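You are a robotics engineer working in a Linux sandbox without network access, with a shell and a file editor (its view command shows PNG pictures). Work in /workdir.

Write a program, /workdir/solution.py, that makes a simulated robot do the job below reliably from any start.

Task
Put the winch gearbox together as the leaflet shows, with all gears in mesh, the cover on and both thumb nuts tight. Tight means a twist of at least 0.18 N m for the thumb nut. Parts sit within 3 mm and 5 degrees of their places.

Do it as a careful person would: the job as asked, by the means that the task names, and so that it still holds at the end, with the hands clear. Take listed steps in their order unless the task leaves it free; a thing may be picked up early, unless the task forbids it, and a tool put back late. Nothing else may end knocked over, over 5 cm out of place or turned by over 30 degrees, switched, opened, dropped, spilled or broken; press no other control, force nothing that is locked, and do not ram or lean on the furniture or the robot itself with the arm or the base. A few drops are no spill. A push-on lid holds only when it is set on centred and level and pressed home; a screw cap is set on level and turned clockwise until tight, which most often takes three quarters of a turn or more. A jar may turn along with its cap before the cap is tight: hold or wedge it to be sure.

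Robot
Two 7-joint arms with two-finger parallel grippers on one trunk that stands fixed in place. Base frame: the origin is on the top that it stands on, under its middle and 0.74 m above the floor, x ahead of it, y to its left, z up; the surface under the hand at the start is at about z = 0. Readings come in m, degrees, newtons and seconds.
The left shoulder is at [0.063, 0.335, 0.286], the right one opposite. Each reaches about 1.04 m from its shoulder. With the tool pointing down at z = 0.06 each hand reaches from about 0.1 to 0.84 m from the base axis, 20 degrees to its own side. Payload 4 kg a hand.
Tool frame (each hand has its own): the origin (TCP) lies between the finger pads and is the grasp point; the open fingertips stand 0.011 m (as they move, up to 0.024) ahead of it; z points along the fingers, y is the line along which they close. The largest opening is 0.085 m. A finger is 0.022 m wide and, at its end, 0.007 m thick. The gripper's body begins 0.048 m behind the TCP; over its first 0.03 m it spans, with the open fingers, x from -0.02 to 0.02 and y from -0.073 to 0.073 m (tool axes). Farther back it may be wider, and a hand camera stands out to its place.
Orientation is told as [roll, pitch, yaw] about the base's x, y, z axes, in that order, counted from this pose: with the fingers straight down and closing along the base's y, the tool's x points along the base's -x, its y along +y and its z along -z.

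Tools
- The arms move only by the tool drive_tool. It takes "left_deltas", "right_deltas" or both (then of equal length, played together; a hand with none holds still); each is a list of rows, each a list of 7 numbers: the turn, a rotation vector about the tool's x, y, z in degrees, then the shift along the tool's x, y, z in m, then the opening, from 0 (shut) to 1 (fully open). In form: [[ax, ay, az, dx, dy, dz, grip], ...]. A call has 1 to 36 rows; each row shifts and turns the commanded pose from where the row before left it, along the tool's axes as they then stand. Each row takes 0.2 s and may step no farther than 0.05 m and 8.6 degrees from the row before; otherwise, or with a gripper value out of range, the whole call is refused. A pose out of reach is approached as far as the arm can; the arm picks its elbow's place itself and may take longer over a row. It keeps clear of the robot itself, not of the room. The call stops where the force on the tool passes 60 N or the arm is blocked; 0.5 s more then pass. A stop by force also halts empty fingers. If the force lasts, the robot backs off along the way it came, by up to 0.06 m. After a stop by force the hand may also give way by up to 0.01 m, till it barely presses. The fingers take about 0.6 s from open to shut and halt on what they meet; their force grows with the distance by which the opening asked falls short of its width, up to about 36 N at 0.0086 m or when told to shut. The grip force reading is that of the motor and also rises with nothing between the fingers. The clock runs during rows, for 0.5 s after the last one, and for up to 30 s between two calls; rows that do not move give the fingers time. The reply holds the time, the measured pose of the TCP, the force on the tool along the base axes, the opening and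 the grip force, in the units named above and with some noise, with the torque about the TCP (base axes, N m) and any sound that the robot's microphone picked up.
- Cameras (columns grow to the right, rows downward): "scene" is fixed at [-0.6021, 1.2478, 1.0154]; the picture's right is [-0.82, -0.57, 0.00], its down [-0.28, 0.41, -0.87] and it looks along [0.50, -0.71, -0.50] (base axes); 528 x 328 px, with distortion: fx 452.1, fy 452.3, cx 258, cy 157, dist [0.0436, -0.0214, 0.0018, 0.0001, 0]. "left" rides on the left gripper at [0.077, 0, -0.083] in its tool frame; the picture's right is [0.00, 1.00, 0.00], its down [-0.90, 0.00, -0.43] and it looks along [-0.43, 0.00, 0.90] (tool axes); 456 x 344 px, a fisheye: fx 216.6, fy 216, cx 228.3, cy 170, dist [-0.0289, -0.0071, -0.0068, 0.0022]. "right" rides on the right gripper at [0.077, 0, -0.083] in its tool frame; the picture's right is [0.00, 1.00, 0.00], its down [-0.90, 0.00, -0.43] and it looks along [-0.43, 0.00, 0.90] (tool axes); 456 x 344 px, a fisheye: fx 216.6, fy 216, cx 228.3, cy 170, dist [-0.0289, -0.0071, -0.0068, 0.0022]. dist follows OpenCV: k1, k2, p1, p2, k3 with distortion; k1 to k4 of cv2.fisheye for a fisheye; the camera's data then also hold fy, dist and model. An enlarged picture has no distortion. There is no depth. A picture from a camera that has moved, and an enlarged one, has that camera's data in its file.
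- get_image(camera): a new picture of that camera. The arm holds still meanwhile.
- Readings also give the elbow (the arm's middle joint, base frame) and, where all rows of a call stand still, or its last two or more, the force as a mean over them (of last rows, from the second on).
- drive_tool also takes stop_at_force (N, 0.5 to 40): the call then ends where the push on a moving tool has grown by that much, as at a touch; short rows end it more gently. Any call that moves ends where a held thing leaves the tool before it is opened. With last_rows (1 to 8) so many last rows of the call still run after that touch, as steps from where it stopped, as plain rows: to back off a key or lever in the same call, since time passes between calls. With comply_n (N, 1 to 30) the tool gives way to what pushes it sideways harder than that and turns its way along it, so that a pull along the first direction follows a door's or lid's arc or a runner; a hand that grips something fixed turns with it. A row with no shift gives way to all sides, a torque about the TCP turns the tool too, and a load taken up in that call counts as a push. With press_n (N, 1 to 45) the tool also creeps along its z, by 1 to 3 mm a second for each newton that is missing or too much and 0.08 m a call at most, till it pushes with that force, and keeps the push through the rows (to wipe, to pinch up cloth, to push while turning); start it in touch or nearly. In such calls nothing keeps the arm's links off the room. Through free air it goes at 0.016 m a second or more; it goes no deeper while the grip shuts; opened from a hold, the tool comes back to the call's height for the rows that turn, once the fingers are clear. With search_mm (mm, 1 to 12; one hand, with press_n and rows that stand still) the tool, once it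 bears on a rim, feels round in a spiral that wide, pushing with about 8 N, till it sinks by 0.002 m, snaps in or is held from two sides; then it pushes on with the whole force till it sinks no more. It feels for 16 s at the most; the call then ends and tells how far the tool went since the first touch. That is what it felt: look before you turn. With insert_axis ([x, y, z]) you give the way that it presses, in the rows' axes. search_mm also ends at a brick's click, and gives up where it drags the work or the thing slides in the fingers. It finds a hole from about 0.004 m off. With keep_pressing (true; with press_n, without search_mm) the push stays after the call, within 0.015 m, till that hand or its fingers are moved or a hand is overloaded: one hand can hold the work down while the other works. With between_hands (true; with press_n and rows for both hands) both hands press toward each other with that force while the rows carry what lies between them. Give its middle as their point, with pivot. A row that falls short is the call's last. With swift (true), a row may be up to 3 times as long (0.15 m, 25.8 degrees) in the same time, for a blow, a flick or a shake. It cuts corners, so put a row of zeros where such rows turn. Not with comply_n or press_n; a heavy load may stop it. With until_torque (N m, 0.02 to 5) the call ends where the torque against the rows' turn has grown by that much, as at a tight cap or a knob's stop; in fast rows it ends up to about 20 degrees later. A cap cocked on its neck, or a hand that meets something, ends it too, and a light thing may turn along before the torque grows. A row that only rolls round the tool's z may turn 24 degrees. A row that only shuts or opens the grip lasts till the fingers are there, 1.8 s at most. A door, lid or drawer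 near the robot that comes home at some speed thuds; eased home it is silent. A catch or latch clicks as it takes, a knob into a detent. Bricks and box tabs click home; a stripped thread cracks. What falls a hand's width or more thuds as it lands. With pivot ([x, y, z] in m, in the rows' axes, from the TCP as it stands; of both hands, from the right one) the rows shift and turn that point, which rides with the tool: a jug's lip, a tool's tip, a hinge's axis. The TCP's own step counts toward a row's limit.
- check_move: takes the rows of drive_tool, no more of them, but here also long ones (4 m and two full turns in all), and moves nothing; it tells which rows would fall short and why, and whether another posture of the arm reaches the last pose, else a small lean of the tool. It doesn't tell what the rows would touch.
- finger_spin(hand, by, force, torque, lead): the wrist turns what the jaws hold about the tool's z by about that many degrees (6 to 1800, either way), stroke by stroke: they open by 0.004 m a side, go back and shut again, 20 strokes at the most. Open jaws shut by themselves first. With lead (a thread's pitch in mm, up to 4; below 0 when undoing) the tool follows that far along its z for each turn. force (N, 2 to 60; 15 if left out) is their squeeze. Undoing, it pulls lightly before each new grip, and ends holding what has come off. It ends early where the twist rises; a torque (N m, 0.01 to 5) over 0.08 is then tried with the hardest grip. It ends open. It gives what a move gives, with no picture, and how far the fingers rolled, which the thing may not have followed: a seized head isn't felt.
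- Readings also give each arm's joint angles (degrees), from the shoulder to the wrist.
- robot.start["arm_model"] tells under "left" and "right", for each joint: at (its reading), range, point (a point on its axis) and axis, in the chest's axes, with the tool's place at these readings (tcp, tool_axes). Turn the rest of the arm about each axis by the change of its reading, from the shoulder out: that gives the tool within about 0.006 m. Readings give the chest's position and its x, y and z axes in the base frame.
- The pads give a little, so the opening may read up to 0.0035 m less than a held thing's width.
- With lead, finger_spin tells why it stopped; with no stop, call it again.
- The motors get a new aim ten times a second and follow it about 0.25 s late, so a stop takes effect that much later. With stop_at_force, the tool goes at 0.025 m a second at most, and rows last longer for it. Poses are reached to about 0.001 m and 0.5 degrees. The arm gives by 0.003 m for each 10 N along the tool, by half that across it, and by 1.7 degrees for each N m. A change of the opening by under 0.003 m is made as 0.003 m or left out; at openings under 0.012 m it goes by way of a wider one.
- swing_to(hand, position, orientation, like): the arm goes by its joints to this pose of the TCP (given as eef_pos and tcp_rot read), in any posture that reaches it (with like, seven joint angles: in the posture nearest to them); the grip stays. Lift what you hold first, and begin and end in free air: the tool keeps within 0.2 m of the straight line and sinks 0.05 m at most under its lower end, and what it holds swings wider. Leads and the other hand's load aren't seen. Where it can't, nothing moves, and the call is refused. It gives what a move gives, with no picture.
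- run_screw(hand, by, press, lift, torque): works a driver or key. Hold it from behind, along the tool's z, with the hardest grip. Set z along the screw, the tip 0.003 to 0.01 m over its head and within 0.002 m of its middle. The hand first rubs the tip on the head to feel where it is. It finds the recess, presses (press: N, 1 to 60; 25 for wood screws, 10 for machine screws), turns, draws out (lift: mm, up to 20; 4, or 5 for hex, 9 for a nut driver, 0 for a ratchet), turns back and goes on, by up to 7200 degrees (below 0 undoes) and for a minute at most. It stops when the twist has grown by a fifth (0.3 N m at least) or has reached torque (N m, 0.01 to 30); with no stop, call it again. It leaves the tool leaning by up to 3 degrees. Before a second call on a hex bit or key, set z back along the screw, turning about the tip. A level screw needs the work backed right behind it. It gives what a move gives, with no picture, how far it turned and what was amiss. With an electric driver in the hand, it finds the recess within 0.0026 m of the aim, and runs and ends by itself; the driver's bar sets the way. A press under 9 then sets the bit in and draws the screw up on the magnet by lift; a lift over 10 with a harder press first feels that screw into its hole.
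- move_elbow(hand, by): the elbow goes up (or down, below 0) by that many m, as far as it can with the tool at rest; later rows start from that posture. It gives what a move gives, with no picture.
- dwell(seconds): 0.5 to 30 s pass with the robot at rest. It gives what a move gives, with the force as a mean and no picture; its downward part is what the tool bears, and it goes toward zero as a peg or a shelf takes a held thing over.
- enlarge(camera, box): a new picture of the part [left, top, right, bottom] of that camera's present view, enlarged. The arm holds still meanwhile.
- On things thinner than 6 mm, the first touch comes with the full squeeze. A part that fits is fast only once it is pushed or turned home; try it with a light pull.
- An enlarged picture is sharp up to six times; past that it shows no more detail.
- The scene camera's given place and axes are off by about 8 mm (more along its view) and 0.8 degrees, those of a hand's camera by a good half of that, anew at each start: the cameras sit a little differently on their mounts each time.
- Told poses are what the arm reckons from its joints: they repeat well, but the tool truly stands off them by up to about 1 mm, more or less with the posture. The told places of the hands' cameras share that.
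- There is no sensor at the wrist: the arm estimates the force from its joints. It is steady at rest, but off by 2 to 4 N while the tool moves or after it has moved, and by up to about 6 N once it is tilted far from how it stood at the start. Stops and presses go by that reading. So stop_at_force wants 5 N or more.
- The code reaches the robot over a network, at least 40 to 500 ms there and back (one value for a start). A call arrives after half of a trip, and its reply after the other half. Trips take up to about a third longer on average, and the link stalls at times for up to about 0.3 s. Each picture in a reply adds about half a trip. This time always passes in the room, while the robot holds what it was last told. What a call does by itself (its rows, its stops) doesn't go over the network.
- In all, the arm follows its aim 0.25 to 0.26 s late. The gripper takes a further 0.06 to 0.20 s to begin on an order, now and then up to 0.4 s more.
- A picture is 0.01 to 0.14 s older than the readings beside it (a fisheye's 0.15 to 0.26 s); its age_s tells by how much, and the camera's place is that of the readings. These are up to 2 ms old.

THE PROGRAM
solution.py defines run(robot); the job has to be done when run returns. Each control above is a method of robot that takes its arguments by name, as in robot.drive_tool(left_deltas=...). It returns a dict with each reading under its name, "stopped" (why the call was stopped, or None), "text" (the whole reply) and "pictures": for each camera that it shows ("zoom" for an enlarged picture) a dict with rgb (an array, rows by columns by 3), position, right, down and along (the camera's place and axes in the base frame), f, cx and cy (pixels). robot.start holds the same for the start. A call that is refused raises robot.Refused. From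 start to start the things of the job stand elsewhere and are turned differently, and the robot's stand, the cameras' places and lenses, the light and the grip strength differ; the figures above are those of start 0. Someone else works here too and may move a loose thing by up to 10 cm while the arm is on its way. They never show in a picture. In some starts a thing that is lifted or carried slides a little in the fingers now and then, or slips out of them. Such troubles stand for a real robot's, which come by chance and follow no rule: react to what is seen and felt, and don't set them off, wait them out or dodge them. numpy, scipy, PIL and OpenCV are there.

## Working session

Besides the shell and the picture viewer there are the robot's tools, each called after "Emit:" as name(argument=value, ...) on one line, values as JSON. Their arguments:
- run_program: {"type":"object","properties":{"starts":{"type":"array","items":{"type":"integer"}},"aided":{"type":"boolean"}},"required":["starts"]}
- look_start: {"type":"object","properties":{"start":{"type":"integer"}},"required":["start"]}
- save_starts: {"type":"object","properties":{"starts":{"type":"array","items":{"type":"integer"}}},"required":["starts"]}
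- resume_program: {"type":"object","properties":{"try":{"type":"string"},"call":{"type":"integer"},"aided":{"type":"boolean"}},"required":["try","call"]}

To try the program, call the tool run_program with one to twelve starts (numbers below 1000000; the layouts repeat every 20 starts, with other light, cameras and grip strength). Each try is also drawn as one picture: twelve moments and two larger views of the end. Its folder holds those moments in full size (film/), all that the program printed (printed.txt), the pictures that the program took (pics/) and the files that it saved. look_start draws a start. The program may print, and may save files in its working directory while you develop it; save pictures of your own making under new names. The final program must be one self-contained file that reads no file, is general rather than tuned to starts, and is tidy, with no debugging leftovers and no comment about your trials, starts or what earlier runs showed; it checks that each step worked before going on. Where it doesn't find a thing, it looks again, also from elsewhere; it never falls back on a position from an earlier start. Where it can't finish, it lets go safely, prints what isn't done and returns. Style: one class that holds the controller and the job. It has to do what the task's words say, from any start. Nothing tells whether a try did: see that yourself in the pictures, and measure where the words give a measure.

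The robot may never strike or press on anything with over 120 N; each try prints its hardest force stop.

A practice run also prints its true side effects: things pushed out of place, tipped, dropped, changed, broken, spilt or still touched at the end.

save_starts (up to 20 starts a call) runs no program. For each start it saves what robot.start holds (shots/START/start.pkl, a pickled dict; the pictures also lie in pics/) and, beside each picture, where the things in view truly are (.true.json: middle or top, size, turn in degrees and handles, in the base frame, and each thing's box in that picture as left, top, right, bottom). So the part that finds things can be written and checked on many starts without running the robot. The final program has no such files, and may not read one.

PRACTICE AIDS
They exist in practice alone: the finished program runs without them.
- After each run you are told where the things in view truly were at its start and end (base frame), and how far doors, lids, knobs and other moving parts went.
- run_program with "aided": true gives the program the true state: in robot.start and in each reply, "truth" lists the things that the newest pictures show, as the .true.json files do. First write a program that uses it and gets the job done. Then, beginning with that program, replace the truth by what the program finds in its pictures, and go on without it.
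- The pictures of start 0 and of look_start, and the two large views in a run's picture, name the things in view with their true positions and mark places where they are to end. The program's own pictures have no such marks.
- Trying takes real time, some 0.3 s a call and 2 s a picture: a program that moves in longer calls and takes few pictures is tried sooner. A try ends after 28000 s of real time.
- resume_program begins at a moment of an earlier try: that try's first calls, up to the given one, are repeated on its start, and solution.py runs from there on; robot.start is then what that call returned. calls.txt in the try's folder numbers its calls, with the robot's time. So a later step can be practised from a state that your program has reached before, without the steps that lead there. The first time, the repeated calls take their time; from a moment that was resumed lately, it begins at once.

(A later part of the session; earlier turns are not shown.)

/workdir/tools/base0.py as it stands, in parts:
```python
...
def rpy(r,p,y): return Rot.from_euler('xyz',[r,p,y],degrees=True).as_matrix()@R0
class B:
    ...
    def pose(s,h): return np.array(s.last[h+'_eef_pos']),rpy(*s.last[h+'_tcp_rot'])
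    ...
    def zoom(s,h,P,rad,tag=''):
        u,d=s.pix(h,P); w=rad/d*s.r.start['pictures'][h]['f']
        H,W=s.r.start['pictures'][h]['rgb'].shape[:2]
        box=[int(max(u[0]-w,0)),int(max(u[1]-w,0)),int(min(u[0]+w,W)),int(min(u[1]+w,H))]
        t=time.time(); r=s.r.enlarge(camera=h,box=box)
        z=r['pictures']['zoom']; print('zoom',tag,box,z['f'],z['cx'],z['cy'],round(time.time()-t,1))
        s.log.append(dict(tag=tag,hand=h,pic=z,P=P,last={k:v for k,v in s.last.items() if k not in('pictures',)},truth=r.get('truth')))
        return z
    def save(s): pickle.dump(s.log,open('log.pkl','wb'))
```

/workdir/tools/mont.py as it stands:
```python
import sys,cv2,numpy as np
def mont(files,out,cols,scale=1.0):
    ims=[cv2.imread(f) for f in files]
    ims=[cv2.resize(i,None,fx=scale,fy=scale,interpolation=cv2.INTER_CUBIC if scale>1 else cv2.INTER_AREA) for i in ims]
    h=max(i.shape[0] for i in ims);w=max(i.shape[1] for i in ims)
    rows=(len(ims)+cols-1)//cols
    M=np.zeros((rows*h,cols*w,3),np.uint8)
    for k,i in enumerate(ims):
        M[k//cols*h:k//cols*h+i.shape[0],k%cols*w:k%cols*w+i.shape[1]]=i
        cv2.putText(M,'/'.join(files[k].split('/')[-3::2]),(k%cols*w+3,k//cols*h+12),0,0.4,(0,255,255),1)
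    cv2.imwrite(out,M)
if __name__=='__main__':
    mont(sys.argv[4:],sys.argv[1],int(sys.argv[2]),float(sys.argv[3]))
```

```bash
cd /workdir; ls runs/003_start1; sed -n 2,50p runs/003_start1/printed.txt | cut -c1-200; cd runs/003_start1/pics; ls *.png | tr '\n' ' '; cd /workdir; F=(runs/003_start1/pics/*zoom.png); python3 tools/mont.py tmp/a.png 3 1 ${F[@]:0:6};  python3 tools/mont.py tmp/b.png 4 1 ${F[@]:6:20}
```

```text
calls.txt
film
film.png
log.pkl
pics
printed.txt
solution.py
go left [0.35 0.4  0.3 ] err mm [0.6 0.4 0.3] [-0.1 -0.2  0.1] F [-1.2, 0.1, -0.7] T [0.0, -0.19, -0.05] None n 4 t 1.7 [] 3.1
clock: 1.7
left_eef_pos: [0.3506, 0.4004, 0.3003]
left_tcp_rot: [-0.1, -0.2, 0.1]
left_wrist_force: [-1.2, 0.1, -0.7]
left_torque: [0.0, -0.19, -0.05]
left_finger_gap: 0.0852
left_gripper_force: 0.1
left_joint angles: [-90.0, 14.9, -90.3, 106.5, 15.4, 73.9, 175.4]
left_elbow: [0.048, 0.4321, 0.6941]
right_eef_pos: [0.456, -0.0573, 0.2584]
right_tcp_rot: [0.0, 0.0, -0.1]
right_wrist_force: [0.6, -0.1, -0.3]
right_torque: [0.07, 0.12, 0.03]
right_finger_gap: 0.0852
right_gripper_force: 0.1
right_joint angles: [20.8, 27.4, -21.5, 81.8, 10.2, 72.7, 136.8]
right_elbow: [0.241, -0.267, 0.6601]
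left joints allow a turn about the tool's z of: [60.0, -360.0]
chest position: [-0.0, 0.0001, 0.2858]
chest axes: [[1.0, 0.0, 0.0], [0.0, 1.0, 0.0], [0.0, 0.0, 1.0]]
go right [ 0.36  -0.077  0.22 ] err mm [0.3 0.4 0.5] [0.06 0.   0.28] F [1.3, 1.1, -1.8] T [-0.11, 0.02, -0.34] None n 7 t 4.4 [] 5.1
zoom leaf [269, 164, 353, 248] 894.2 -170.2 45.8 1.8
zoom leaf [212, 162, 302, 252] 992.3 80.2 38.5 1.9
zoom leaf [148, 162, 237, 252] 984.1 410.9 38.2 1.8
zoom leaf [97, 164, 181, 247] 865.0 647.9 51.2 2.0
zoom leaf [189, 75, 289, 175] 888.7 177.1 434.9 1.8
zoom leaf [121, 78, 217, 174] 844.5 500.0 434.3 1.8
go right [ 0.419 -0.1    0.14 ] err mm [-0.6 -0.4 -0.5] [ 0.3  0.3 -0.1] F [0.2, -2.1, -0.7] T [0.25, -0.27, -0.01] None n 7 t 9.2 [] 5.3
go right [ 0.419 -0.1    0.14 ] err mm [0.4 0.3 0.9] [-0.4 -0.4 -0.1] F [-0.2, -0.4, 0.5] T [0.07, -0.36, 0.04] None n 1 t 10.2 [] 2.2
zoom case [103, 0, 353, 197] 237.0 228.7 366.4 1.9
zoom case [178, 22, 278, 122] 719.5 229.2 618.8 1.8
go right [ 0.302 -0.1    0.12 ] err mm [-0.7 -0.6 -0.1] [ 0.18 -0.1  -0.12] F [1.2, 0.1, -0.6] T [0.05, 0.09, -0.1] None n 4 t 13.1 [] 4.0
zoom case [111, 58, 346, 293] 317.7 227.4 213.7 1.7
zoom case [181, 129, 275, 223] 1009.1 229.1 197.9 1.8
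zoom case [282, 159, 351, 228] 1106.0 -281.1 85.3 1.9
go right [ 0.258 -0.223  0.15 ] err mm [ 0.3  0.9 -0.3] [ 0.   0.1 -0.1] F [0.6, -1.8, 0.2] T [0.16, 0.15, -0.14] None n 4 t 16.6 [] 5.2
zoom nut [201, 48, 252, 99] 1497.8 242.2 968.2 1.8
go right [ 0.211 -0.223  0.07 ] err mm [18.8 -0.2 31.2] [-0.1  0.1 -0.1] F [0.8, 0.4, 1.1] T [0.21, 0.15, 0.08] None n 3 t 18.4 [] 3.3
zoom nut [196, 78, 261, 143] 1360.9 226.6 627.0 1.5
go right [ 0.181 -0.223  0.07 ] err mm [48.3 -0.7 31.2] [-0.2  0.2 -0.1] F [0.7, 0.0, 1.8] T [0.02, -0.02, -0.06] None n 2 t 20.0 [] 2.6
zoom nut [197, 78, 261, 143] 1360.9 223.1 627.0 1.4
go right [ 0.181 -0.223  0.15 ] err mm [-0.4 -0.2 -1. ] [ 0.  -0.3  0.3] F [0.4, -0.4, 1.0] T [0.26, -0.02, -0.05] None n 2 t 22.3 [] 3.9
go right [ 0.442 -0.41   0.15 ] err mm [ 0.2 -0.3 -0.9] [ 0.2  0.1 -0.1] F [-0.2, -2.5, -1.0] T [0.19, -0.03, 0.03] None n 8 t 24.8 [] 5.1
zoom cover [121, 0, 334, 180] 299.0 230.2 403.2 1.7
go right [ 0.335 -0.41   0.09 ] err mm [-0.7  0.2  0.8] [ 0.   0.  -0.1] F [0.1, -0.1, -0.9] T [-0.02, -0.2, -0.01] None n 3 t 26.8 [] 3.1
zoom cover [108, 91, 348, 331] 265.2 228.7 132.6 2.2
go right [ 0.365 -0.41   0.15 ] err mm [0.9 0.9 0.4] [ 0.1  0.1 -0.1] F [0.0, 1.0, -0.7] T [-0.25, -0.18, -0.09] None n 2 t 28.5 [] 2.5
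go right [ 0.26  -0.007  0.15 ] err mm [-1.9 -1.  -2.3] [-0.4  0.1  0.3] F [-0.6, -0.4, -1.0] T [0.03, -0.21, 0.02] None n 10 t 31.4 [] 5.5
000_left.png 000_right.png 000_scene.png 003_zoom.png 004_zoom.png 006_zoom.png 007_zoom.png 008_zoom.png 009_zoom.png 013_zoom.png 014_zoom.png 016_zoom.png 017_zoom.png 018_zoom.png 021_zoom.png 023_zoom.png 025_zoom.png 029_zoom.png 031_zoom.png 035_zoom.png 037_zoom.png 040_zoom.png 046_zoom.png 048_zoom.png 053_zoom.png 055_zoom.png 
```

View /workdir/tmp/a.png

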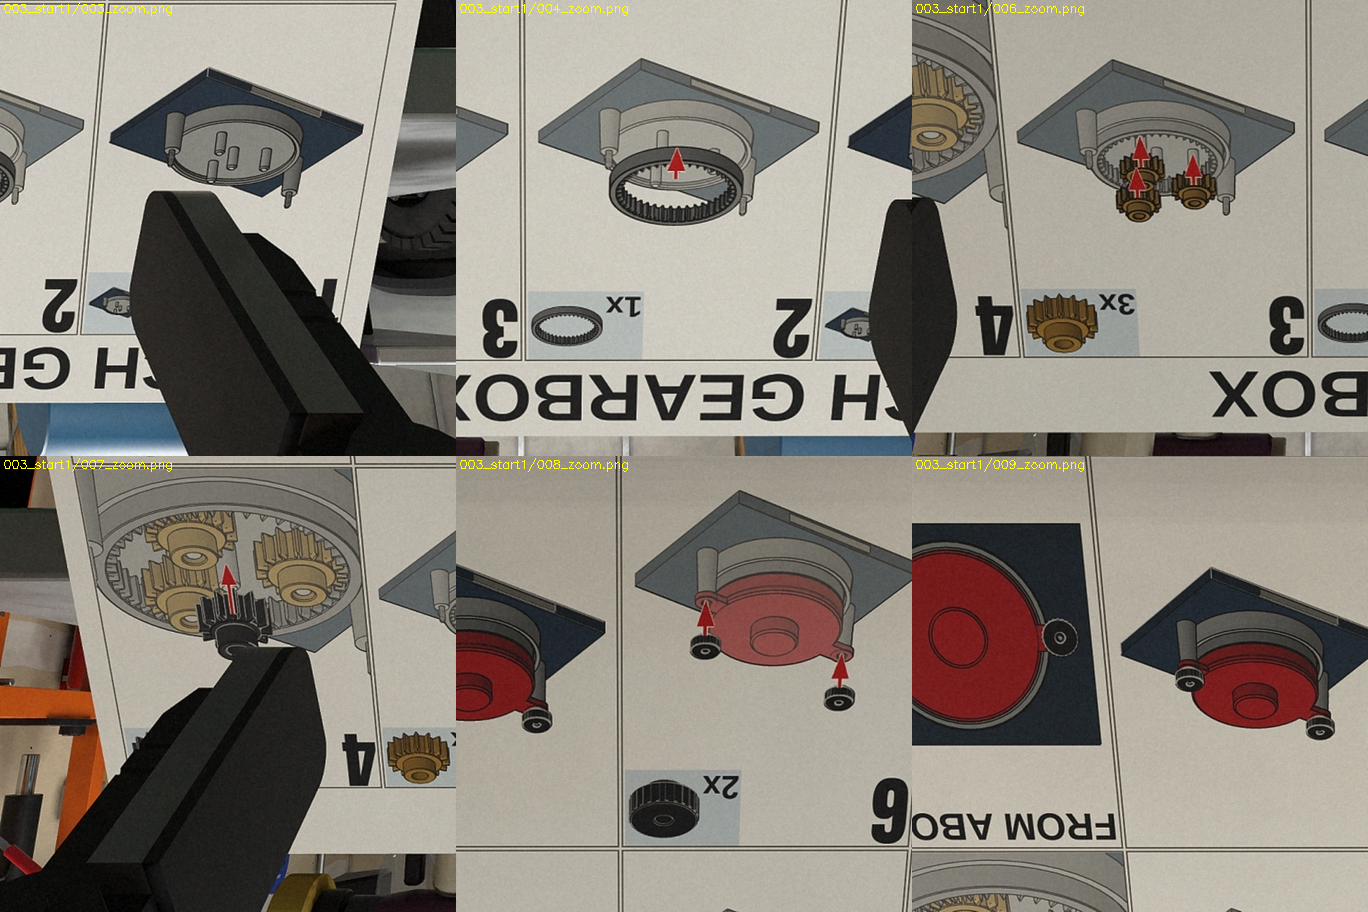

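View /workdir/tmp/b.png

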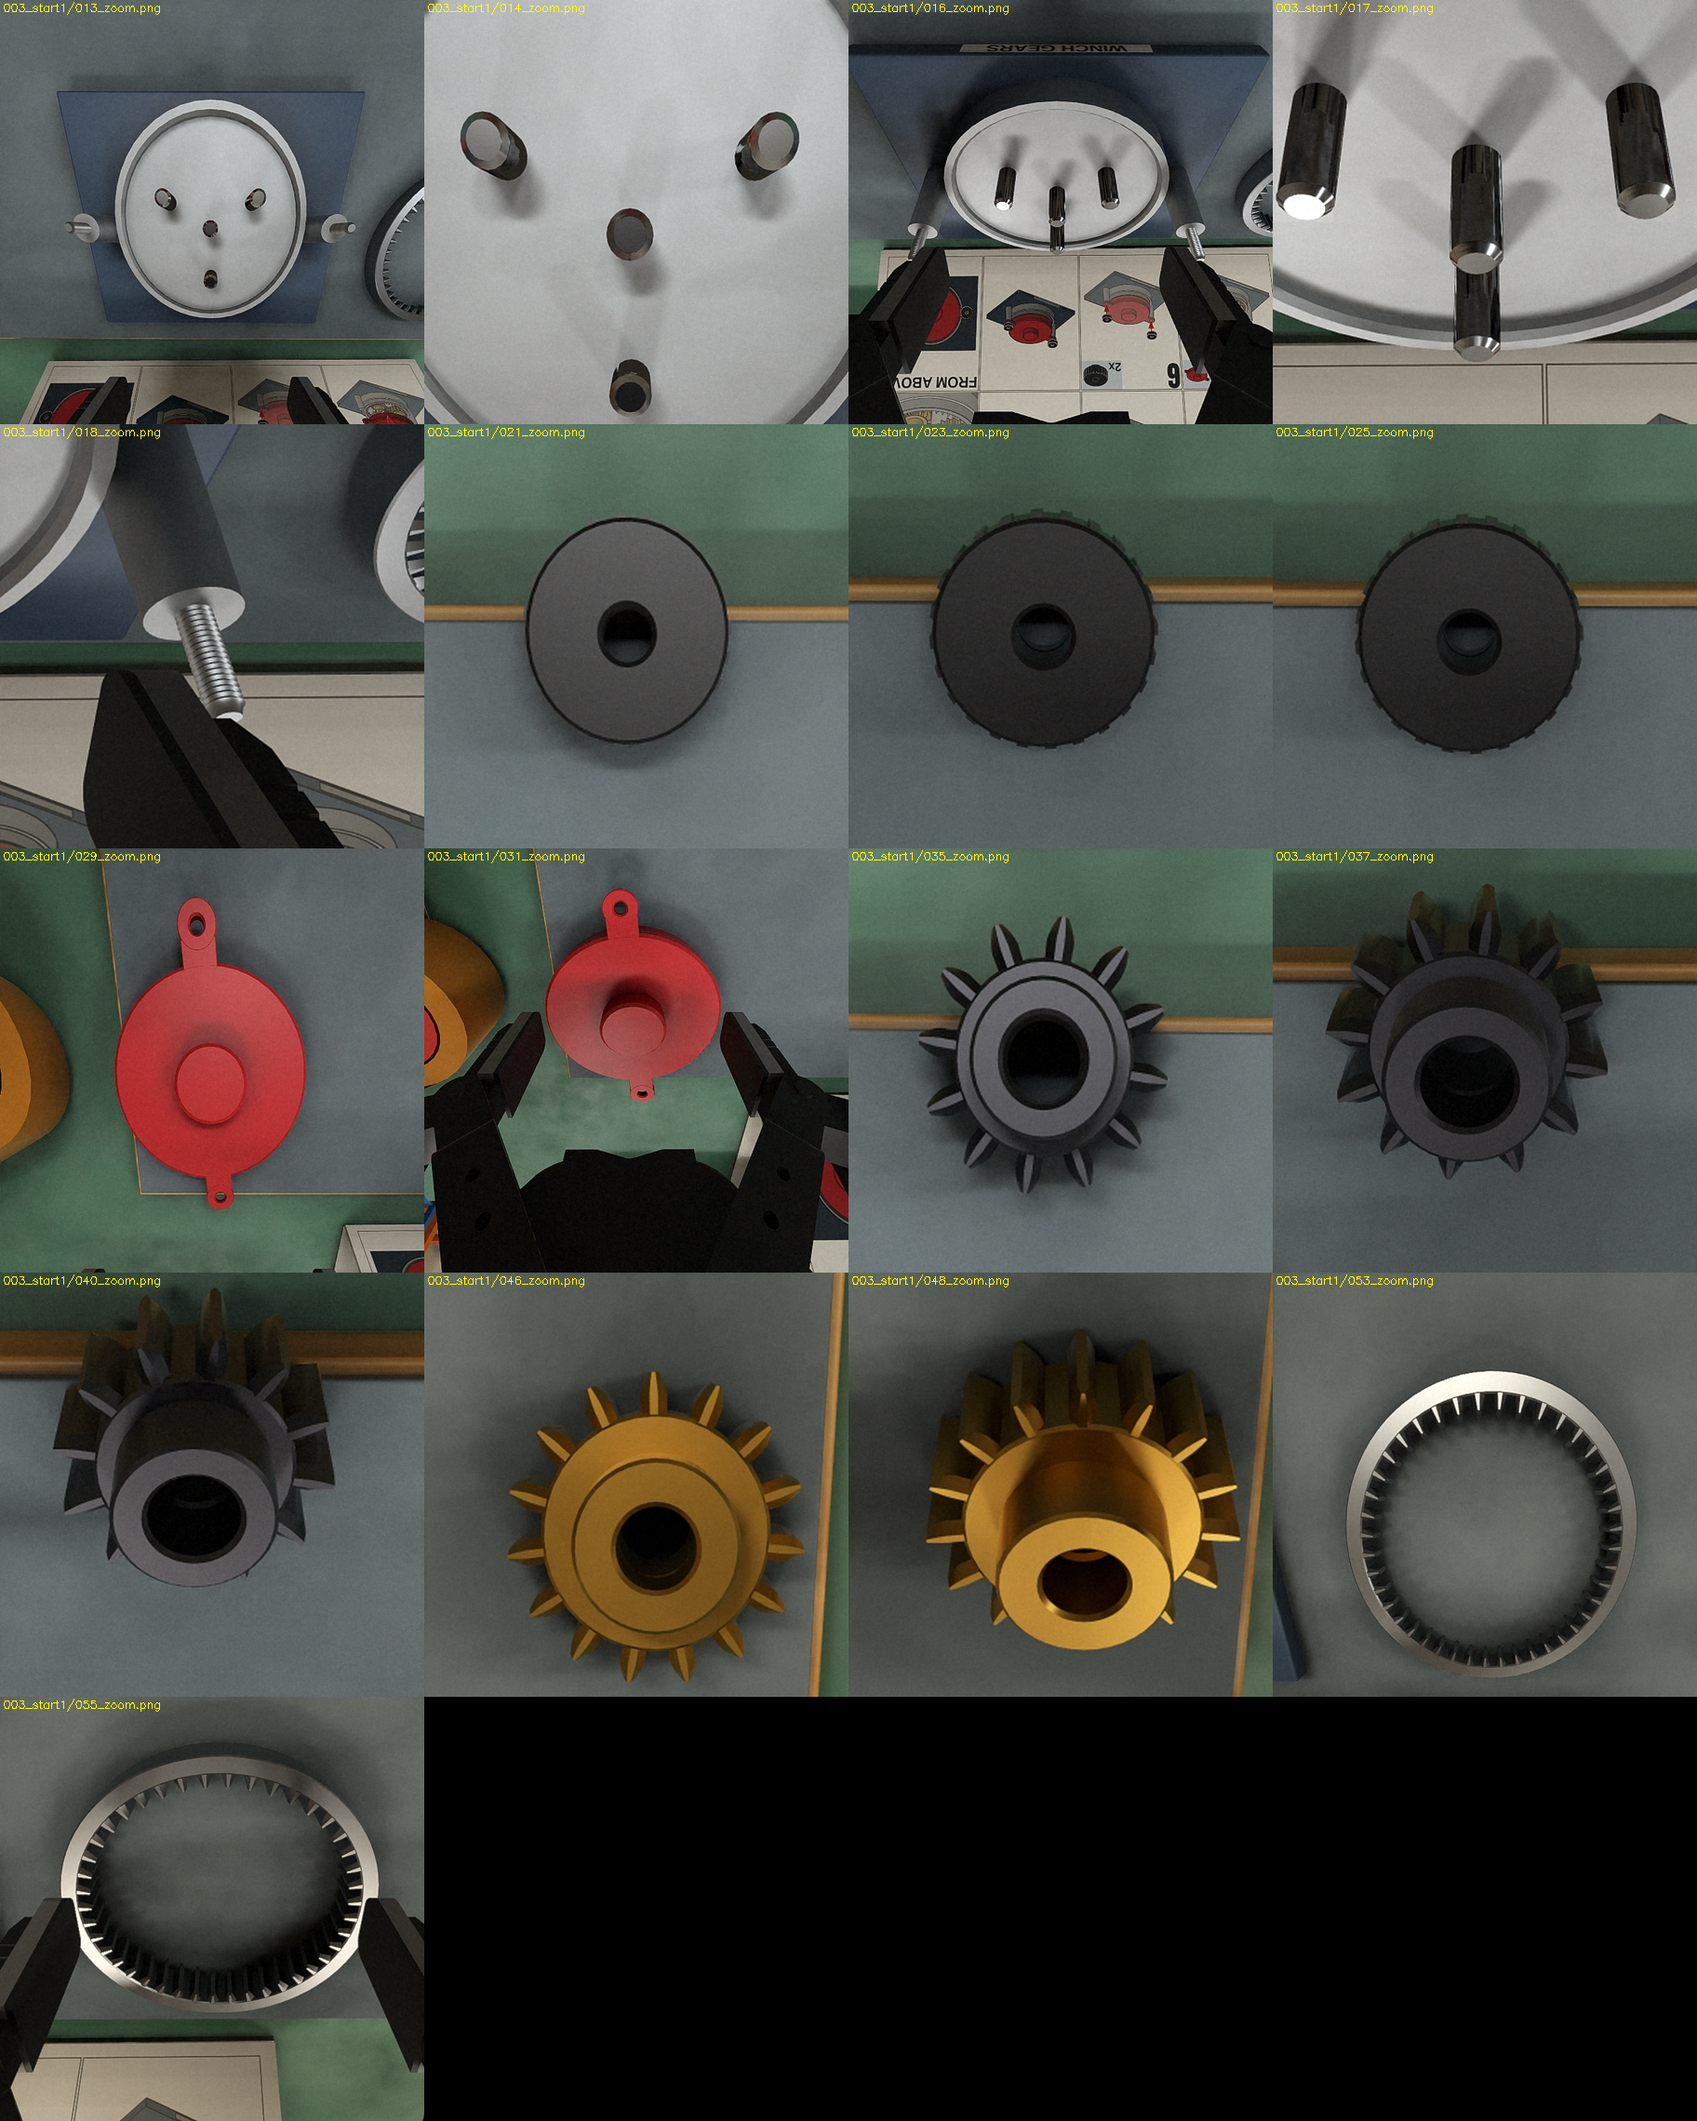

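```bash
cd /workdir; cat tools/base0.py > solution.py; cat >> solution.py <<'E'
def run(robot):
    b=B(robot); h='right'
    def show(tag):
        l=b.last; print(tag,l['clock'],l[h+'_eef_pos'],l[h+'_tcp_rot'],l[h+'_wrist_force'],l[h+'_torque'],l[h+'_finger_gap'],l[h+'_gripper_force'],l['stopped'])
    def d(rows,**kw):
        t=time.time(); b.last=robot.drive_tool(right_deltas=rows,**kw); show(str(rows[0])+'x%d %.1fs'%(len(rows),time.time()-t))
    def dw(t=0.5):
        b.last=robot.dwell(seconds=t); show('dwell')
    show('start')
    d([[0,0,0,0.04,0,0.04,1]]*3); dw(); dw(); d([[0,0,0,0,0,0,1]])
    for i in range(3): d([[0,0,0,0.0003,0,0,1]])
    dw()
    for i in range(3): d([[0,0,0,0,0.0003,0,1]])
    dw()
    d([[0,0,0,0,-0.04,0,1]]*2); d([[0,0,0,0,0,0,1]]); dw()
    d([[0,0,0,0,0.04,0,1]]*2+[[0,0,0,0,0,0,1]]*2); dw()
    d([[0,0,8,0.04,0,0,1]]); dw()
    d([[0,0,-8,0,0,0,1]]); dw()
    d([[0,0,1,0,0,0,1]]); dw()
    d([[0,0,0,0,0,0,0.5]]); d([[0,0,0,0,0,0,0.25]]); d([[0,0,0,0,0,0,0.0]])
    b.zoom(h,b.pose(h)[0],0.03,'shut')
    d([[0,0,0,0,0,0,0.3]])
    b.zoom(h,b.pose(h)[0],0.03,'0.3')
    r=robot.get_image(camera='right'); print(r.keys())
    for P in ([0.181,-0.223,0.02],[0.09,-0.434,0.008],[0.094,-0.162,0.008],[0.133,-0.244,0.008],[0.128,0.075,0.026],[0.154,-0.349,0.008]):
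        for yaw in (0,45,90,135,180,-135,-90,-45):
            Ra=rpy(0,0,yaw); Pa=np.array(P)+[0,0,0.13]
            t=time.time()
            rows=b.rows(h,Pa,Ra,1,400)+b.rows(h,np.array(P)+[0,0,0.01],Ra,1,400,start=(Pa,Ra))
            r=robot.check_move(right_deltas=rows)
            print(P,yaw,round(time.time()-t,1),{k:v for k,v in r.items() if k!='text'} if yaw==0 else '',r['text'])
    b.save()
E
```

```text
(no output)
```

Emit:
run_program(starts=[1])

```text
start 1: the program crashed; ended at 0 s after 1 calls; force stops 0; side effects: none; picture: runs/004_start1/film.png
truly, at the start (base frame, m): ring gear middle [0.357, 0.1, 0.02], turned -76.0 degrees; sun gear middle [0.183, -0.007, 0.026], turned 172.0 degrees; planet gear middle [0.393, 0.243, 0.026], turned -179.0 degrees; planet gear middle [0.251, 0.25, 0.026], turned -31.0 degrees; planet gear middle [0.201, 0.176, 0.026], turned 95.0 degrees; gear cover middle [0.365, -0.41, 0.029], turned -175.0 degrees; thumb nut middle [0.163, -0.15, 0.008], turned -63.0 degrees; thumb nut middle [0.181, -0.223, 0.02], turned 168.0 degrees; winch leaflet middle [0.572, -0.077, 0.133], turned -89.0 degrees; winch gear case middle [0.342, -0.1, 0.051], turned -90.0 degrees; winch board middle [0.312, -0.1, 0.006], turned -90.0 degrees; ignition coil box middle [0.302, 0.375, 0.028], turned -84.0 degrees; disc sander plug middle [0.8, 0.042, 0.2], turned 180.0 degrees; brake cylinder middle [0.202, 0.37, 0.023], turned -102.0 degrees; disc sander cord middle [0.847, 0.074, 0.148]
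truly, at the end (base frame, m): ring gear middle [0.357, 0.1, 0.02], turned -76.0 degrees; sun gear middle [0.183, -0.007, 0.026], turned 172.0 degrees; planet gear middle [0.393, 0.243, 0.026], turned -179.0 degrees; planet gear middle [0.251, 0.25, 0.026], turned -31.0 degrees; planet gear middle [0.201, 0.176, 0.026], turned 95.0 degrees; gear cover middle [0.365, -0.41, 0.029], turned -175.0 degrees; thumb nut middle [0.163, -0.15, 0.008], turned -63.0 degrees; thumb nut middle [0.181, -0.223, 0.02], turned 168.0 degrees; winch leaflet middle [0.572, -0.077, 0.133], turned -89.0 degrees; winch gear case middle [0.342, -0.1, 0.051], turned -90.0 degrees; winch board middle [0.312, -0.1, 0.006], turned -90.0 degrees; ignition coil box middle [0.302, 0.375, 0.028], turned -84.0 degrees; disc sander plug middle [0.8, 0.042, 0.2], turned 180.0 degrees; brake cylinder middle [0.202, 0.37, 0.023], turned -102.0 degrees; disc sander cord middle [0.847, 0.074, 0.148]
start 0.0 [0.4559, -0.0573, 0.2586] [0.0, 0.0, -0.1] [0.0, 0.0, 0.0] [0.0, 0.0, 0.0] 0.0852 0.1 None
Traceback (most recent call last):
  File "solution.py", line 56, in run
    d([[0,0,0,0.04,0,0.04,1]]*3); dw(); dw(); d([[0,0,0,0,0,0,1]])
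    ~^^^^^^^^^^^^^^^^^^^^^^^^^^^
  File "solution.py", line 52, in d
    t=time.time(); b.last=robot.drive_tool(right_deltas=rows,**kw); show(str(rows[0])+'x%d %.1fs'%(len(rows),time.time()-t))
                          ~~~~~~~~~~~~~~~~^^^^^^^^^^^^^^^^^^^^^^^^
Refused: row 1 steps farther than a row can; nothing moved
```

```bash
cd /workdir; cut -c1-420 runs/004_start1/printed.txt | head -70
```

```text
start 0.0 [0.4559, -0.0573, 0.2586] [0.0, 0.0, -0.1] [0.0, 0.0, 0.0] [0.0, 0.0, 0.0] 0.0852 0.1 None
Traceback (most recent call last):
  File "solution.py", line 56, in run
    d([[0,0,0,0.04,0,0.04,1]]*3); dw(); dw(); d([[0,0,0,0,0,0,1]])
    ~^^^^^^^^^^^^^^^^^^^^^^^^^^^
  File "solution.py", line 52, in d
    t=time.time(); b.last=robot.drive_tool(right_deltas=rows,**kw); show(str(rows[0])+'x%d %.1fs'%(len(rows),time.time()-t))
                          ~~~~~~~~~~~~~~~~^^^^^^^^^^^^^^^^^^^^^^^^
Refused: row 1 steps farther than a row can; nothing moved
```

```bash
cd /workdir; sed -i 's/0,0,0,0.04,0,0.04,1/0,0,0,0.035,0,0.03,1/' solution.py
```

```text
(no output)
```

Emit:
run_program(starts=[1], aided=true)

```text
start 1: the program ran to its end; ended at 45 s after 78 calls; force stops 0; side effects: none; picture: runs/005_start1/film.png
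truly, at the start (base frame, m): ring gear middle [0.357, 0.1, 0.02], turned -76.0 degrees; sun gear middle [0.183, -0.007, 0.026], turned 172.0 degrees; planet gear middle [0.393, 0.243, 0.026], turned -179.0 degrees; planet gear middle [0.251, 0.25, 0.026], turned -31.0 degrees; planet gear middle [0.201, 0.176, 0.026], turned 95.0 degrees; gear cover middle [0.365, -0.41, 0.029], turned -175.0 degrees; thumb nut middle [0.163, -0.15, 0.008], turned -63.0 degrees; thumb nut middle [0.181, -0.223, 0.02], turned 168.0 degrees; winch leaflet middle [0.572, -0.077, 0.133], turned -89.0 degrees; winch gear case middle [0.342, -0.1, 0.051], turned -90.0 degrees; winch board middle [0.312, -0.1, 0.006], turned -90.0 degrees; ignition coil box middle [0.302, 0.375, 0.028], turned -84.0 degrees; disc sander plug middle [0.8, 0.042, 0.2], turned 180.0 degrees; brake cylinder middle [0.202, 0.37, 0.023], turned -102.0 degrees; disc sander cord middle [0.847, 0.074, 0.148]
truly, at the end (base frame, m): ring gear middle [0.357, 0.1, 0.02], turned -76.0 degrees; sun gear middle [0.183, -0.007, 0.026], turned 172.0 degrees; planet gear middle [0.393, 0.243, 0.026], turned -179.0 degrees; planet gear middle [0.251, 0.25, 0.026], turned -31.0 degrees; planet gear middle [0.201, 0.176, 0.026], turned 95.0 degrees; gear cover middle [0.365, -0.41, 0.029], turned -175.0 degrees; thumb nut middle [0.163, -0.15, 0.008], turned -63.0 degrees; thumb nut middle [0.181, -0.223, 0.02], turned 168.0 degrees; winch gear case middle [0.342, -0.1, 0.051], turned -90.0 degrees; winch board middle [0.312, -0.1, 0.006], turned -90.0 degrees; winch leaflet middle [0.572, -0.077, 0.133], turned -89.0 degrees; ignition coil box middle [0.302, 0.375, 0.028], turned -84.0 degrees; brake cylinder middle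 [0.202, 0.37, 0.023], turned -102.0 degrees; disc sander plug middle [0.8, 0.042, 0.2], turned 180.0 degrees
.023], 'size': [0.092, 0.038, 0.046], 'yaw': -102.0, 'tilt': 0, 'foot_top_z': [0.0, 0.046]}, {'name': 'disc sander plug', 'centre': [0.8, 0.042, 0.2], 'size': [0.036, 0.04, 0.043], 'yaw': 180.0, 'tilt': 90, 'foot_top_z': [0.18, 0.22]}], 'pictures': {}} right hand would fall short: row 1, 2 (row 1: joint 4 at its end (1 is at the shoulder); short by 0.112 m and 0.0 degrees; no clear posture reaches the last pose from here; it does with the tool turned by [0.0, 30.0, 0.0] degrees about the base axes)
[0.154, -0.349, 0.008] 45 0.8  right hand would fall short: row 1, 2 (row 1: joint 4, 7 at its end (1 is at the shoulder); short by 0.12 m and 16.0 degrees; no clear posture reaches the last pose from here; it does with the tool turned by [0.0, 30.0, 0.0] degrees about the base axes)
[0.154, -0.349, 0.008] 90 1.0  right hand would fall short: row 1, 2 (row 1: joint 4, 7 at its end (1 is at the shoulder); short by 0.102 m and 28.0 degrees; no clear posture reaches the last pose from here; it does with the tool turned by [0.0, 30.0, 0.0] degrees about the base axes)
[0.154, -0.349, 0.008] 135 1.0  right hand would fall short: row 1, 2 (row 1: joint 4, 7 at its end (1 is at the shoulder); short by 0.105 m and 45.0 degrees; no clear posture reaches the last pose from here; it does with the tool turned by [0.0, 30.0, 0.0] degrees about the base axes)
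[0.154, -0.349, 0.008] 180 1.3  right hand would fall short: row 1, 2 (row 1: joint 4 at its end (1 is at the shoulder); short by 0.102 m and 54.0 degrees; no clear posture reaches the last pose from here; it does with the tool turned by [0.0, 30.0, 0.0] degrees about the base axes)
[0.154, -0.349, 0.008] -135 1.0  right hand would fall short: row 1, 2 (row 1: joint 4 at its end (1 is at the shoulder); short by 0.109 m and 44.0 degrees; no clear posture reaches the last pose from here; it does with the tool turned by [21.0, 21.0, 0.0] degrees about the base axes)
[0.154, -0.349, 0.008] -90 1.0  right hand would fall short: row 1, 2 (row 1: joint 4 at its end (1 is at the shoulder); short by 0.109 m and 29.0 degrees; no clear posture reaches the last pose from here; it does with the tool turned by [0.0, 30.0, 0.0] degrees about the base axes)
[0.154, -0.349, 0.008] -45 1.0  right hand would fall short: row 1, 2 (row 1: joint 4 at its end (1 is at the shoulder); short by 0.112 m and 15.0 degrees; no clear posture reaches the last pose from here; it does with the tool turned by [0.0, 30.0, 0.0] degrees about the base axes)
```

```bash
cd /workdir; cut -c1-420 runs/005_start1/printed.txt | head -56
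```

```text
start 0.0 [0.4559, -0.0573, 0.2586] [0.0, 0.0, -0.1] [0.0, 0.0, 0.0] [0.0, 0.0, 0.0] 0.0852 0.1 None
[0, 0, 0, 0.035, 0, 0.03, 1]x3 3.3s 1.4 [0.3505, -0.0569, 0.1686] [0.0, -0.1, -0.1] [-0.4, 0.4, 0.4] [-0.06, -0.14, -0.15] 0.0852 0.1 None
dwell 2.8 [0.351, -0.0574, 0.1684] [0.0, 0.0, -0.1] [0.3, 0.2, -0.3] [0.11, 0.02, -0.08] 0.0852 0.1 None
dwell 4.0 [0.351, -0.0574, 0.1685] [0.0, 0.0, -0.1] [0.2, 0.0, -0.4] [0.14, -0.03, -0.07] 0.0852 0.0 None
[0, 0, 0, 0, 0, 0, 1]x1 2.1s 5.1 [0.351, -0.0574, 0.1685] [0.0, 0.0, -0.1] [0.3, 0.0, -0.3] [0.11, 0.01, -0.08] 0.0852 0.1 None
[0, 0, 0, 0.0003, 0, 0, 1]x1 2.5s 6.1 [0.351, -0.0574, 0.1685] [0.0, 0.0, -0.1] [0.4, 0.2, -0.3] [0.11, 0.02, -0.08] 0.0852 0.1 None
[0, 0, 0, 0.0003, 0, 0, 1]x1 1.9s 7.0 [0.3502, -0.0567, 0.1684] [0.0, 0.0, -0.1] [-0.1, -0.4, -0.6] [0.26, -0.22, 0.03] 0.0852 0.0 None
[0, 0, 0, 0.0003, 0, 0, 1]x1 2.2s 8.0 [0.3503, -0.0567, 0.1684] [0.0, 0.0, -0.1] [0.1, -0.4, -0.6] [0.25, -0.18, 0.04] 0.0852 0.2 None
dwell 9.3 [0.3503, -0.0567, 0.1684] [0.0, 0.0, -0.1] [0.0, -0.3, -0.7] [0.24, -0.22, 0.02] 0.0852 0.1 None
[0, 0, 0, 0, 0.0003, 0, 1]x1 1.8s 10.2 [0.3503, -0.0567, 0.1684] [0.0, 0.0, -0.1] [0.1, -0.3, -0.7] [0.25, -0.21, 0.01] 0.0852 0.1 None
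[0, 0, 0, 0, 0.0003, 0, 1]x1 2.4s 11.2 [0.3503, -0.0567, 0.1684] [0.0, 0.0, -0.1] [0.0, -0.4, -0.6] [0.26, -0.24, 0.04] 0.0852 0.1 None
[0, 0, 0, 0, 0.0003, 0, 1]x1 1.9s 12.2 [0.3503, -0.0567, 0.1684] [0.0, 0.0, -0.1] [-0.1, -0.3, -0.7] [0.25, -0.23, 0.04] 0.0852 0.1 None
dwell 13.5 [0.3503, -0.0567, 0.1684] [0.0, 0.0, -0.1] [-0.1, -0.5, -0.6] [0.27, -0.25, 0.03] 0.0852 0.1 None
[0, 0, 0, 0, -0.04, 0, 1]x2 2.3s 14.7 [0.3495, -0.136, 0.168] [0.2, -0.1, -0.1] [0.6, -0.2, -1.3] [-0.05, 0.08, -0.06] 0.0852 0.1 None
[0, 0, 0, 0, 0, 0, 1]x1 1.8s 15.6 [0.3496, -0.1358, 0.1681] [0.0, -0.1, -0.1] [-0.1, -0.7, -0.9] [0.08, 0.1, -0.17] 0.0852 0.2 None
dwell 16.9 [0.3496, -0.1358, 0.1681] [0.0, 0.0, -0.1] [0.0, -1.0, -0.9] [0.13, 0.09, -0.15] 0.0852 0.1 None
[0, 0, 0, 0, 0.04, 0, 1]x4 3.1s 18.4 [0.3498, -0.0561, 0.1681] [0.0, 0.0, -0.1] [0.5, -0.3, 0.8] [0.07, -0.03, -0.01] 0.0852 0.0 None
dwell 19.7 [0.3499, -0.0562, 0.1683] [0.0, 0.0, -0.1] [0.5, -0.2, 0.7] [0.07, -0.06, -0.02] 0.0852 0.1 None
[0, 0, 8, 0.04, 0, 0, 1]x1 1.9s 20.7 [0.3095, -0.0566, 0.168] [-0.1, -0.1, -8.1] [-0.1, -0.8, -0.1] [0.04, -0.12, 0.08] 0.0852 0.2 None
dwell 21.9 [0.3102, -0.0566, 0.168] [0.0, 0.0, -8.1] [0.0, -1.3, 1.5] [0.19, 0.02, -0.07] 0.0852 0.1 None
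[0, 0, -8, 0, 0, 0, 1]x1 1.9s 22.9 [0.3101, -0.0564, 0.1682] [0.0, 0.0, 0.0] [-1.3, -0.9, 0.0] [0.16, -0.38, -0.07] 0.0852 0.1 None
dwell 24.1 [0.31, -0.0563, 0.1682] [0.0, 0.0, -0.1] [-1.3, -0.7, 0.2] [0.15, -0.39, -0.07] 0.0852 0.1 None
[0, 0, 1, 0, 0, 0, 1]x1 1.7s 25.0 [0.31, -0.0563, 0.1682] [0.0, 0.0, -1.1] [-0.6, -1.6, -0.3] [0.13, -0.01, -0.07] 0.0852 0.0 None
dwell 26.3 [0.31, -0.0563, 0.1682] [0.0, 0.0, -1.1] [-0.6, -1.7, -0.5] [0.13, -0.01, -0.08] 0.0852 0.0 None
[0, 0, 0, 0, 0, 0, 0.5]x1 3.0s 27.7 [0.31, -0.0563, 0.1682] [0.0, 0.0, -1.1] [-0.5, -1.7, -0.4] [0.14, 0.02, -0.08] 0.0424 0.2 None
[0, 0, 0, 0, 0, 0, 0.25]x1 2.4s 29.0 [0.31, -0.0563, 0.1682] [0.0, 0.0, -1.1] [-0.6, -1.7, -0.5] [0.15, -0.01, -0.1] 0.0216 0.1 None
[0, 0, 0, 0, 0, 0, 0.0]x1 2.6s 30.4 [0.31, -0.0563, 0.1682] [0.0, 0.0, -1.1] [-0.5, -1.7, -0.6] [0.12, 0.0, -0.08] 0.0 25.7 None
zoom shut [170, 177, 285, 292] 722.4 231.3 -23.7 1.9
[0, 0, 0, 0, 0, 0, 0.3]x1 2.6s 32.0 [0.31, -0.0563, 0.1682] [0.0, 0.0, -1.1] [-0.5, -1.5, -0.3] [0.11, -0.01, -0.07] 0.026 0.1 None
zoom 0.3 [170, 177, 285, 292] 722.4 231.3 -23.7 2.0
dict_keys(['stopped', 'text', 'taken', 'truth', 'pictures'])
[0.181, -0.223, 0.02] 0 1.1 {'stopped': None, 'right hand would fall short': 'row 2 (row 2: joint 4 at its end (1 is at the shoulder); short by 0.119 m and 0.0 degrees; no clear posture reaches the last pose from here; it does with the tool turned by [-11.0, 11.0, 0.0] degrees about the base axes)', 'truth': [{'name': 'ring gear', 'centre': [0.357, 0.1, 0.02], 'size': [0.123, 0.124, 0.016], 'yaw': -76.0, 'tilt': 0, '
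[0.181, -0.223, 0.02] 45 0.8  right hand would fall short: row 2 (row 2: joint 4 at its end (1 is at the shoulder); short by 0.116 m and 0.0 degrees; no clear posture reaches the last pose from here; it does with the tool turned by [-11.0, 11.0, 0.0] degrees about the base axes)
[0.181, -0.223, 0.02] 90 1.1  right hand would fall short: row 2 (row 2: joint 4, 7 at its end (1 is at the shoulder); short by 0.116 m and 0.0 degrees; no clear posture reaches the last pose from here; it does with the tool turned by [-11.0, 11.0, 0.0] degrees about the base axes)
[0.181, -0.223, 0.02] 135 1.5  right hand would fall short: row 2 (row 2: joint 4, 7 at its end (1 is at the shoulder); short by 0.118 m and 0.0 degrees; no clear posture reaches the last pose from here; it does with the tool turned by [-11.0, 11.0, 0.0] degrees about the base axes)
[0.181, -0.223, 0.02] 180 1.2  right hand would fall short: row 2 (row 2: joint 4 at its end (1 is at the shoulder); short by 0.119 m and 0.0 degrees; no clear posture reaches the last pose from here; it does with the tool turned by [-11.0, 11.0, 0.0] degrees about the base axes)
[0.181, -0.223, 0.02] -135 1.0  right hand would fall short: row 2 (row 2: joint 4 at its end (1 is at the shoulder); short by 0.119 m and 0.0 degrees; no clear posture reaches the last pose from here; it does with the tool turned by [-11.0, 11.0, 0.0] degrees about the base axes)
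[0.181, -0.223, 0.02] -90 1.0  right hand would fall short: row 2 (row 2: joint 4 at its end (1 is at the shoulder); short by 0.119 m and 0.0 degrees; no clear posture reaches the last pose from here; it does with the tool turned by [-11.0, 11.0, 0.0] degrees about the base axes)
[0.181, -0.223, 0.02] -45 0.9  right hand would fall short: row 2 (row 2: joint 4 at its end (1 is at the shoulder); short by 0.119 m and 0.0 degrees; no clear posture reaches the last pose from here; it does with the tool turned by [-11.0, 11.0, 0.0] degrees about the base axes)
[0.09, -0.434, 0.008] 0 0.9 {'stopped': None, 'right hand would fall short': 'row 1, 2 (row 1: joint 4 at its end (1 is at the shoulder); short by 0.216 m and 0.0 degrees; no clear posture reaches the last pose from here; it does with the tool turned by [21.0, 21.0, 0.0] degrees about the base axes)', 'truth': [{'name': 'ring gear', 'centre': [0.357, 0.1, 0.02], 'size': [0.123, 0.124, 0.016], 'yaw': -76.0, 'tilt': 0,
[0.09, -0.434, 0.008] 45 0.8  right hand would fall short: row 1, 2 (row 1: joint 4, 7 at its end (1 is at the shoulder); short by 0.217 m and 22.0 degrees; no clear posture reaches the last pose from here; it does with the tool turned by [21.0, 21.0, 0.0] degrees about the base axes)
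[0.09, -0.434, 0.008] 90 0.9  right hand would fall short: row 1, 2 (row 1: the arm would meet the robot's body; short by 0.213 m and 44.0 degrees; no clear posture reaches the last pose from here; it does with the tool turned by [21.0, 21.0, 0.0] degrees about the base axes)
[0.09, -0.434, 0.008] 135 1.0  right hand would fall short: row 1, 2 (row 1: joint 4, 7 at its end (1 is at the shoulder); short by 0.209 m and 65.0 degrees; no clear posture reaches the last pose from here; it does with the tool turned by [21.0, 21.0, 0.0] degrees about the base axes)
[0.09, -0.434, 0.008] 180 1.1  right hand would fall short: row 1, 2 (row 1: joint 4 at its end (1 is at the shoulder); short by 0.214 m and 87.0 degrees; no clear posture reaches the last pose from here; it does with the tool turned by [30.0, 0.0, 0.0] degrees about the base axes)
[0.09, -0.434, 0.008] -135 1.0  right hand would fall short: row 1, 2 (row 1: joint 4 at its end (1 is at the shoulder); short by 0.217 m and 67.0 degrees; no clear posture reaches the last pose from here; it does with the tool turned by [21.0, 21.0, 0.0] degrees about the base axes)
[0.09, -0.434, 0.008] -90 1.1  right hand would fall short: row 1, 2 (row 1: joint 4 at its end (1 is at the shoulder); short by 0.217 m and 44.0 degrees; no clear posture reaches the last pose from here; it does with the tool turned by [21.0, 21.0, 0.0] degrees about the base axes)
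[0.09, -0.434, 0.008] -45 0.9  right hand would fall short: row 1, 2 (row 1: joint 4 at its end (1 is at the shoulder); short by 0.216 m and 22.0 degrees; no clear posture reaches the last pose from here; it does with the tool turned by [21.0, 21.0, 0.0] degrees about the base axes)
[0.094, -0.162, 0.008] 0 0.8 {'stopped': None, 'right hand would fall short': 'row 2 (row 2: joint 4 at its end (1 is at the shoulder); short by 0.119 m and 0.0 degrees; no clear posture reaches the last pose from here; it does with the tool turned by [-15.0, 0.0, 0.0] degrees about the base axes)', 'truth': [{'name': 'ring gear', 'centre': [0.357, 0.1, 0.02], 'size': [0.123, 0.124, 0.016], 'yaw': -76.0, 'tilt': 0, '
[0.094, -0.162, 0.008] 45 1.4  right hand would fall short: row 2 (row 2: joint 4 at its end (1 is at the shoulder); short by 0.119 m and 0.0 degrees; no clear posture reaches the last pose from here; it does with the tool turned by [-15.0, 0.0, 0.0] degrees about the base axes)
[0.094, -0.162, 0.008] 90 1.0  right hand would fall short: row 2 (row 2: joint 4 at its end (1 is at the shoulder); short by 0.117 m and 0.0 degrees; no clear posture reaches the last pose from here; it does with the tool turned by [-15.0, 0.0, 0.0] degrees about the base axes)
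[0.094, -0.162, 0.008] 135 1.0  right hand would fall short: row 2 (row 2: joint 4 at its end (1 is at the shoulder); short by 0.119 m and 0.0 degrees; no clear posture reaches the last pose from here; it does with the tool turned by [-15.0, 0.0, 0.0] degrees about the base axes)
[0.094, -0.162, 0.008] 180 1.5  right hand would fall short: row 2 (row 2: joint 4 at its end (1 is at the shoulder); short by 0.119 m and 0.0 degrees; no clear posture reaches the last pose from here; it does with the tool turned by [-15.0, 0.0, 0.0] degrees about the base axes)
[0.094, -0.162, 0.008] -135 1.0  right hand would fall short: row 2 (row 2: joint 4 at its end (1 is at the shoulder); short by 0.12 m and 0.0 degrees; no clear posture reaches the last pose from here; it does with the tool turned by [-15.0, 0.0, 0.0] degrees about the base axes)
[0.094, -0.162, 0.008] -90 1.2  right hand would fall short: row 1, 2 (row 1: joint 4 at its end (1 is at the shoulder); short by 0.004 m and 1.0 degrees; no clear posture reaches the last pose from here; it does with the tool turned by [-15.0, 0.0, 0.0] degrees about the base axes)
[0.094, -0.162, 0.008] -45 1.1  right hand would fall short: row 1, 2 (row 1: joint 4 at its end (1 is at the shoulder); short by 0.004 m and 1.0 degrees; no clear posture reaches the last pose from here; it does with the tool turned by [-11.0, 11.0, 0.0] degrees about the base axes)
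[0.133, -0.244, 0.008] 0 1.0 {'stopped': None, 'right hand would fall short': 'row 1, 2 (row 1: joint 4 at its end (1 is at the shoulder); short by 0.053 m and 0.0 degrees; no clear posture reaches the last pose from here; it does with the tool turned by [-30.0, 0.0, 0.0] degrees about the base axes)', 'truth': [{'name': 'ring gear', 'centre': [0.357, 0.1, 0.02], 'size': [0.123, 0.124, 0.016], 'yaw': -76.0, 'tilt': 0
```

```bash
cd /workdir; cat > tools/geo.py <<'E'
import numpy as np, pickle, cv2
from scipy.spatial.transform import Rotation as Rot
from scipy.optimize import least_squares
def cam(p,m=np.zeros(6)):
    A=np.stack([p['right'],p['down'],p['along']],1); U,_,V=np.linalg.svd(A); A=U@V
    return np.array(p['position'])+A@m[:3], A@Rot.from_rotvec(m[3:]).as_matrix(), p['f'],p['cx'],p['cy']
def proj(c,P):
    q=(np.asarray(P)-c[0])@c[1]; return np.stack([c[3]+c[2]*q[...,0]/q[...,2],c[4]+c[2]*q[...,1]/q[...,2]],-1)
def back(c,u,z):
    u=np.asarray(u,float); d=np.stack([(u[...,0]-c[3])/c[2],(u[...,1]-c[4])/c[2],np.ones(u.shape[:-1])],-1)@c[1].T
    return c[0]+d*((z-c[0][2])/d[...,2])[...,None]
def grid(rgb,box=None,s=2,gamma=1.,step=20):
    im=(255*(rgb[...,::-1]/255.)**gamma).astype(np.uint8); x0,y0,x1,y1=box or (0,0,im.shape[1],im.shape[0])
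    im=cv2.resize(im[y0:y1,x0:x1],None,fx=s,fy=s,interpolation=cv2.INTER_CUBIC)
    for x in range(-(-x0//step)*step,x1,step):
        X=int((x-x0+.5)*s); cv2.line(im,(X,0),(X,8),(0,255,255)); cv2.putText(im,str(x),(X-10,20),0,0.35,(0,255,255))
        for y in range(-(-y0//step)*step,y1,step):
            Y=int((y-y0+.5)*s); im[Y:Y+2,X:X+2]=(0,255,255)
    for y in range(-(-y0//step)*step,y1,step):
        Y=int((y-y0+.5)*s); cv2.putText(im,str(y),(0,Y+4),0,0.35,(0,255,255))
    return im
E
python3 - <<'E'
import sys; sys.path.insert(0,'tools')
from geo import *
L=pickle.load(open('runs/003_start1/log.pkl','rb'))
for i,l in enumerate(L): print(i,l['tag'],l['pic']['position'],l['last'][l['hand']+'_eef_pos'])
cv2.imwrite('tmp/a.png',np.hstack([grid(L[6]['pic']['rgb'],gamma=.7),grid(L[8]['pic']['rgb'],gamma=.7)]))
E
```

```text
0 leaf [ 0.2454 -0.0781  0.2143] [0.3603, -0.0766, 0.2205]
1 leaf [ 0.2455 -0.078   0.2143] [0.3603, -0.0766, 0.2205]
2 leaf [ 0.2455 -0.078   0.2144] [0.3603, -0.0766, 0.2205]
3 leaf [ 0.2455 -0.078   0.2144] [0.3603, -0.0766, 0.2205]
4 leaf [ 0.2455 -0.078   0.2144] [0.3603, -0.0766, 0.2205]
5 leaf [ 0.2455 -0.078   0.2144] [0.3603, -0.0766, 0.2205]
6 case [ 0.3404 -0.0998  0.2229] [0.4194, -0.0997, 0.1409]
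7 case [ 0.3404 -0.0999  0.2227] [0.4194, -0.0997, 0.1409]
8 case [ 0.1951 -0.1015  0.1615] [0.3013, -0.1006, 0.1199]
9 case [ 0.1953 -0.1014  0.1615] [0.3013, -0.1006, 0.1199]
10 case [ 0.1954 -0.1014  0.1615] [0.3013, -0.1006, 0.1199]
11 nut [ 0.1803 -0.2229  0.233 ] [0.2583, -0.2221, 0.1497]
12 nut [ 0.1516 -0.2234  0.1842] [0.2298, -0.2232, 0.1012]
13 nut [ 0.1509 -0.2241  0.1843] [0.2293, -0.2237, 0.1012]
14 cover [ 0.3633 -0.4106  0.232 ] [0.4422, -0.4103, 0.1491]
15 cover [ 0.2562 -0.4101  0.1734] [0.3343, -0.4098, 0.0908]
16 sun [ 0.1796 -0.0086  0.2304] [0.2581, -0.008, 0.1477]
17 sun [ 0.1347 -0.0081  0.1525] [0.2134, -0.0071, 0.0697]
18 sun [ 0.1045 -0.0077  0.1528] [0.1832, -0.0068, 0.0699]
19 planet [0.3772 0.244  0.1828] [0.4532, 0.2439, 0.0989]
20 planet [0.2968 0.2413 0.1533] [0.3737, 0.242, 0.071]
21 ring [0.3404 0.0987 0.1834] [0.4164, 0.099, 0.0998]
22 ring [0.2605 0.0996 0.153 ] [0.3367, 0.1, 0.0697]
```

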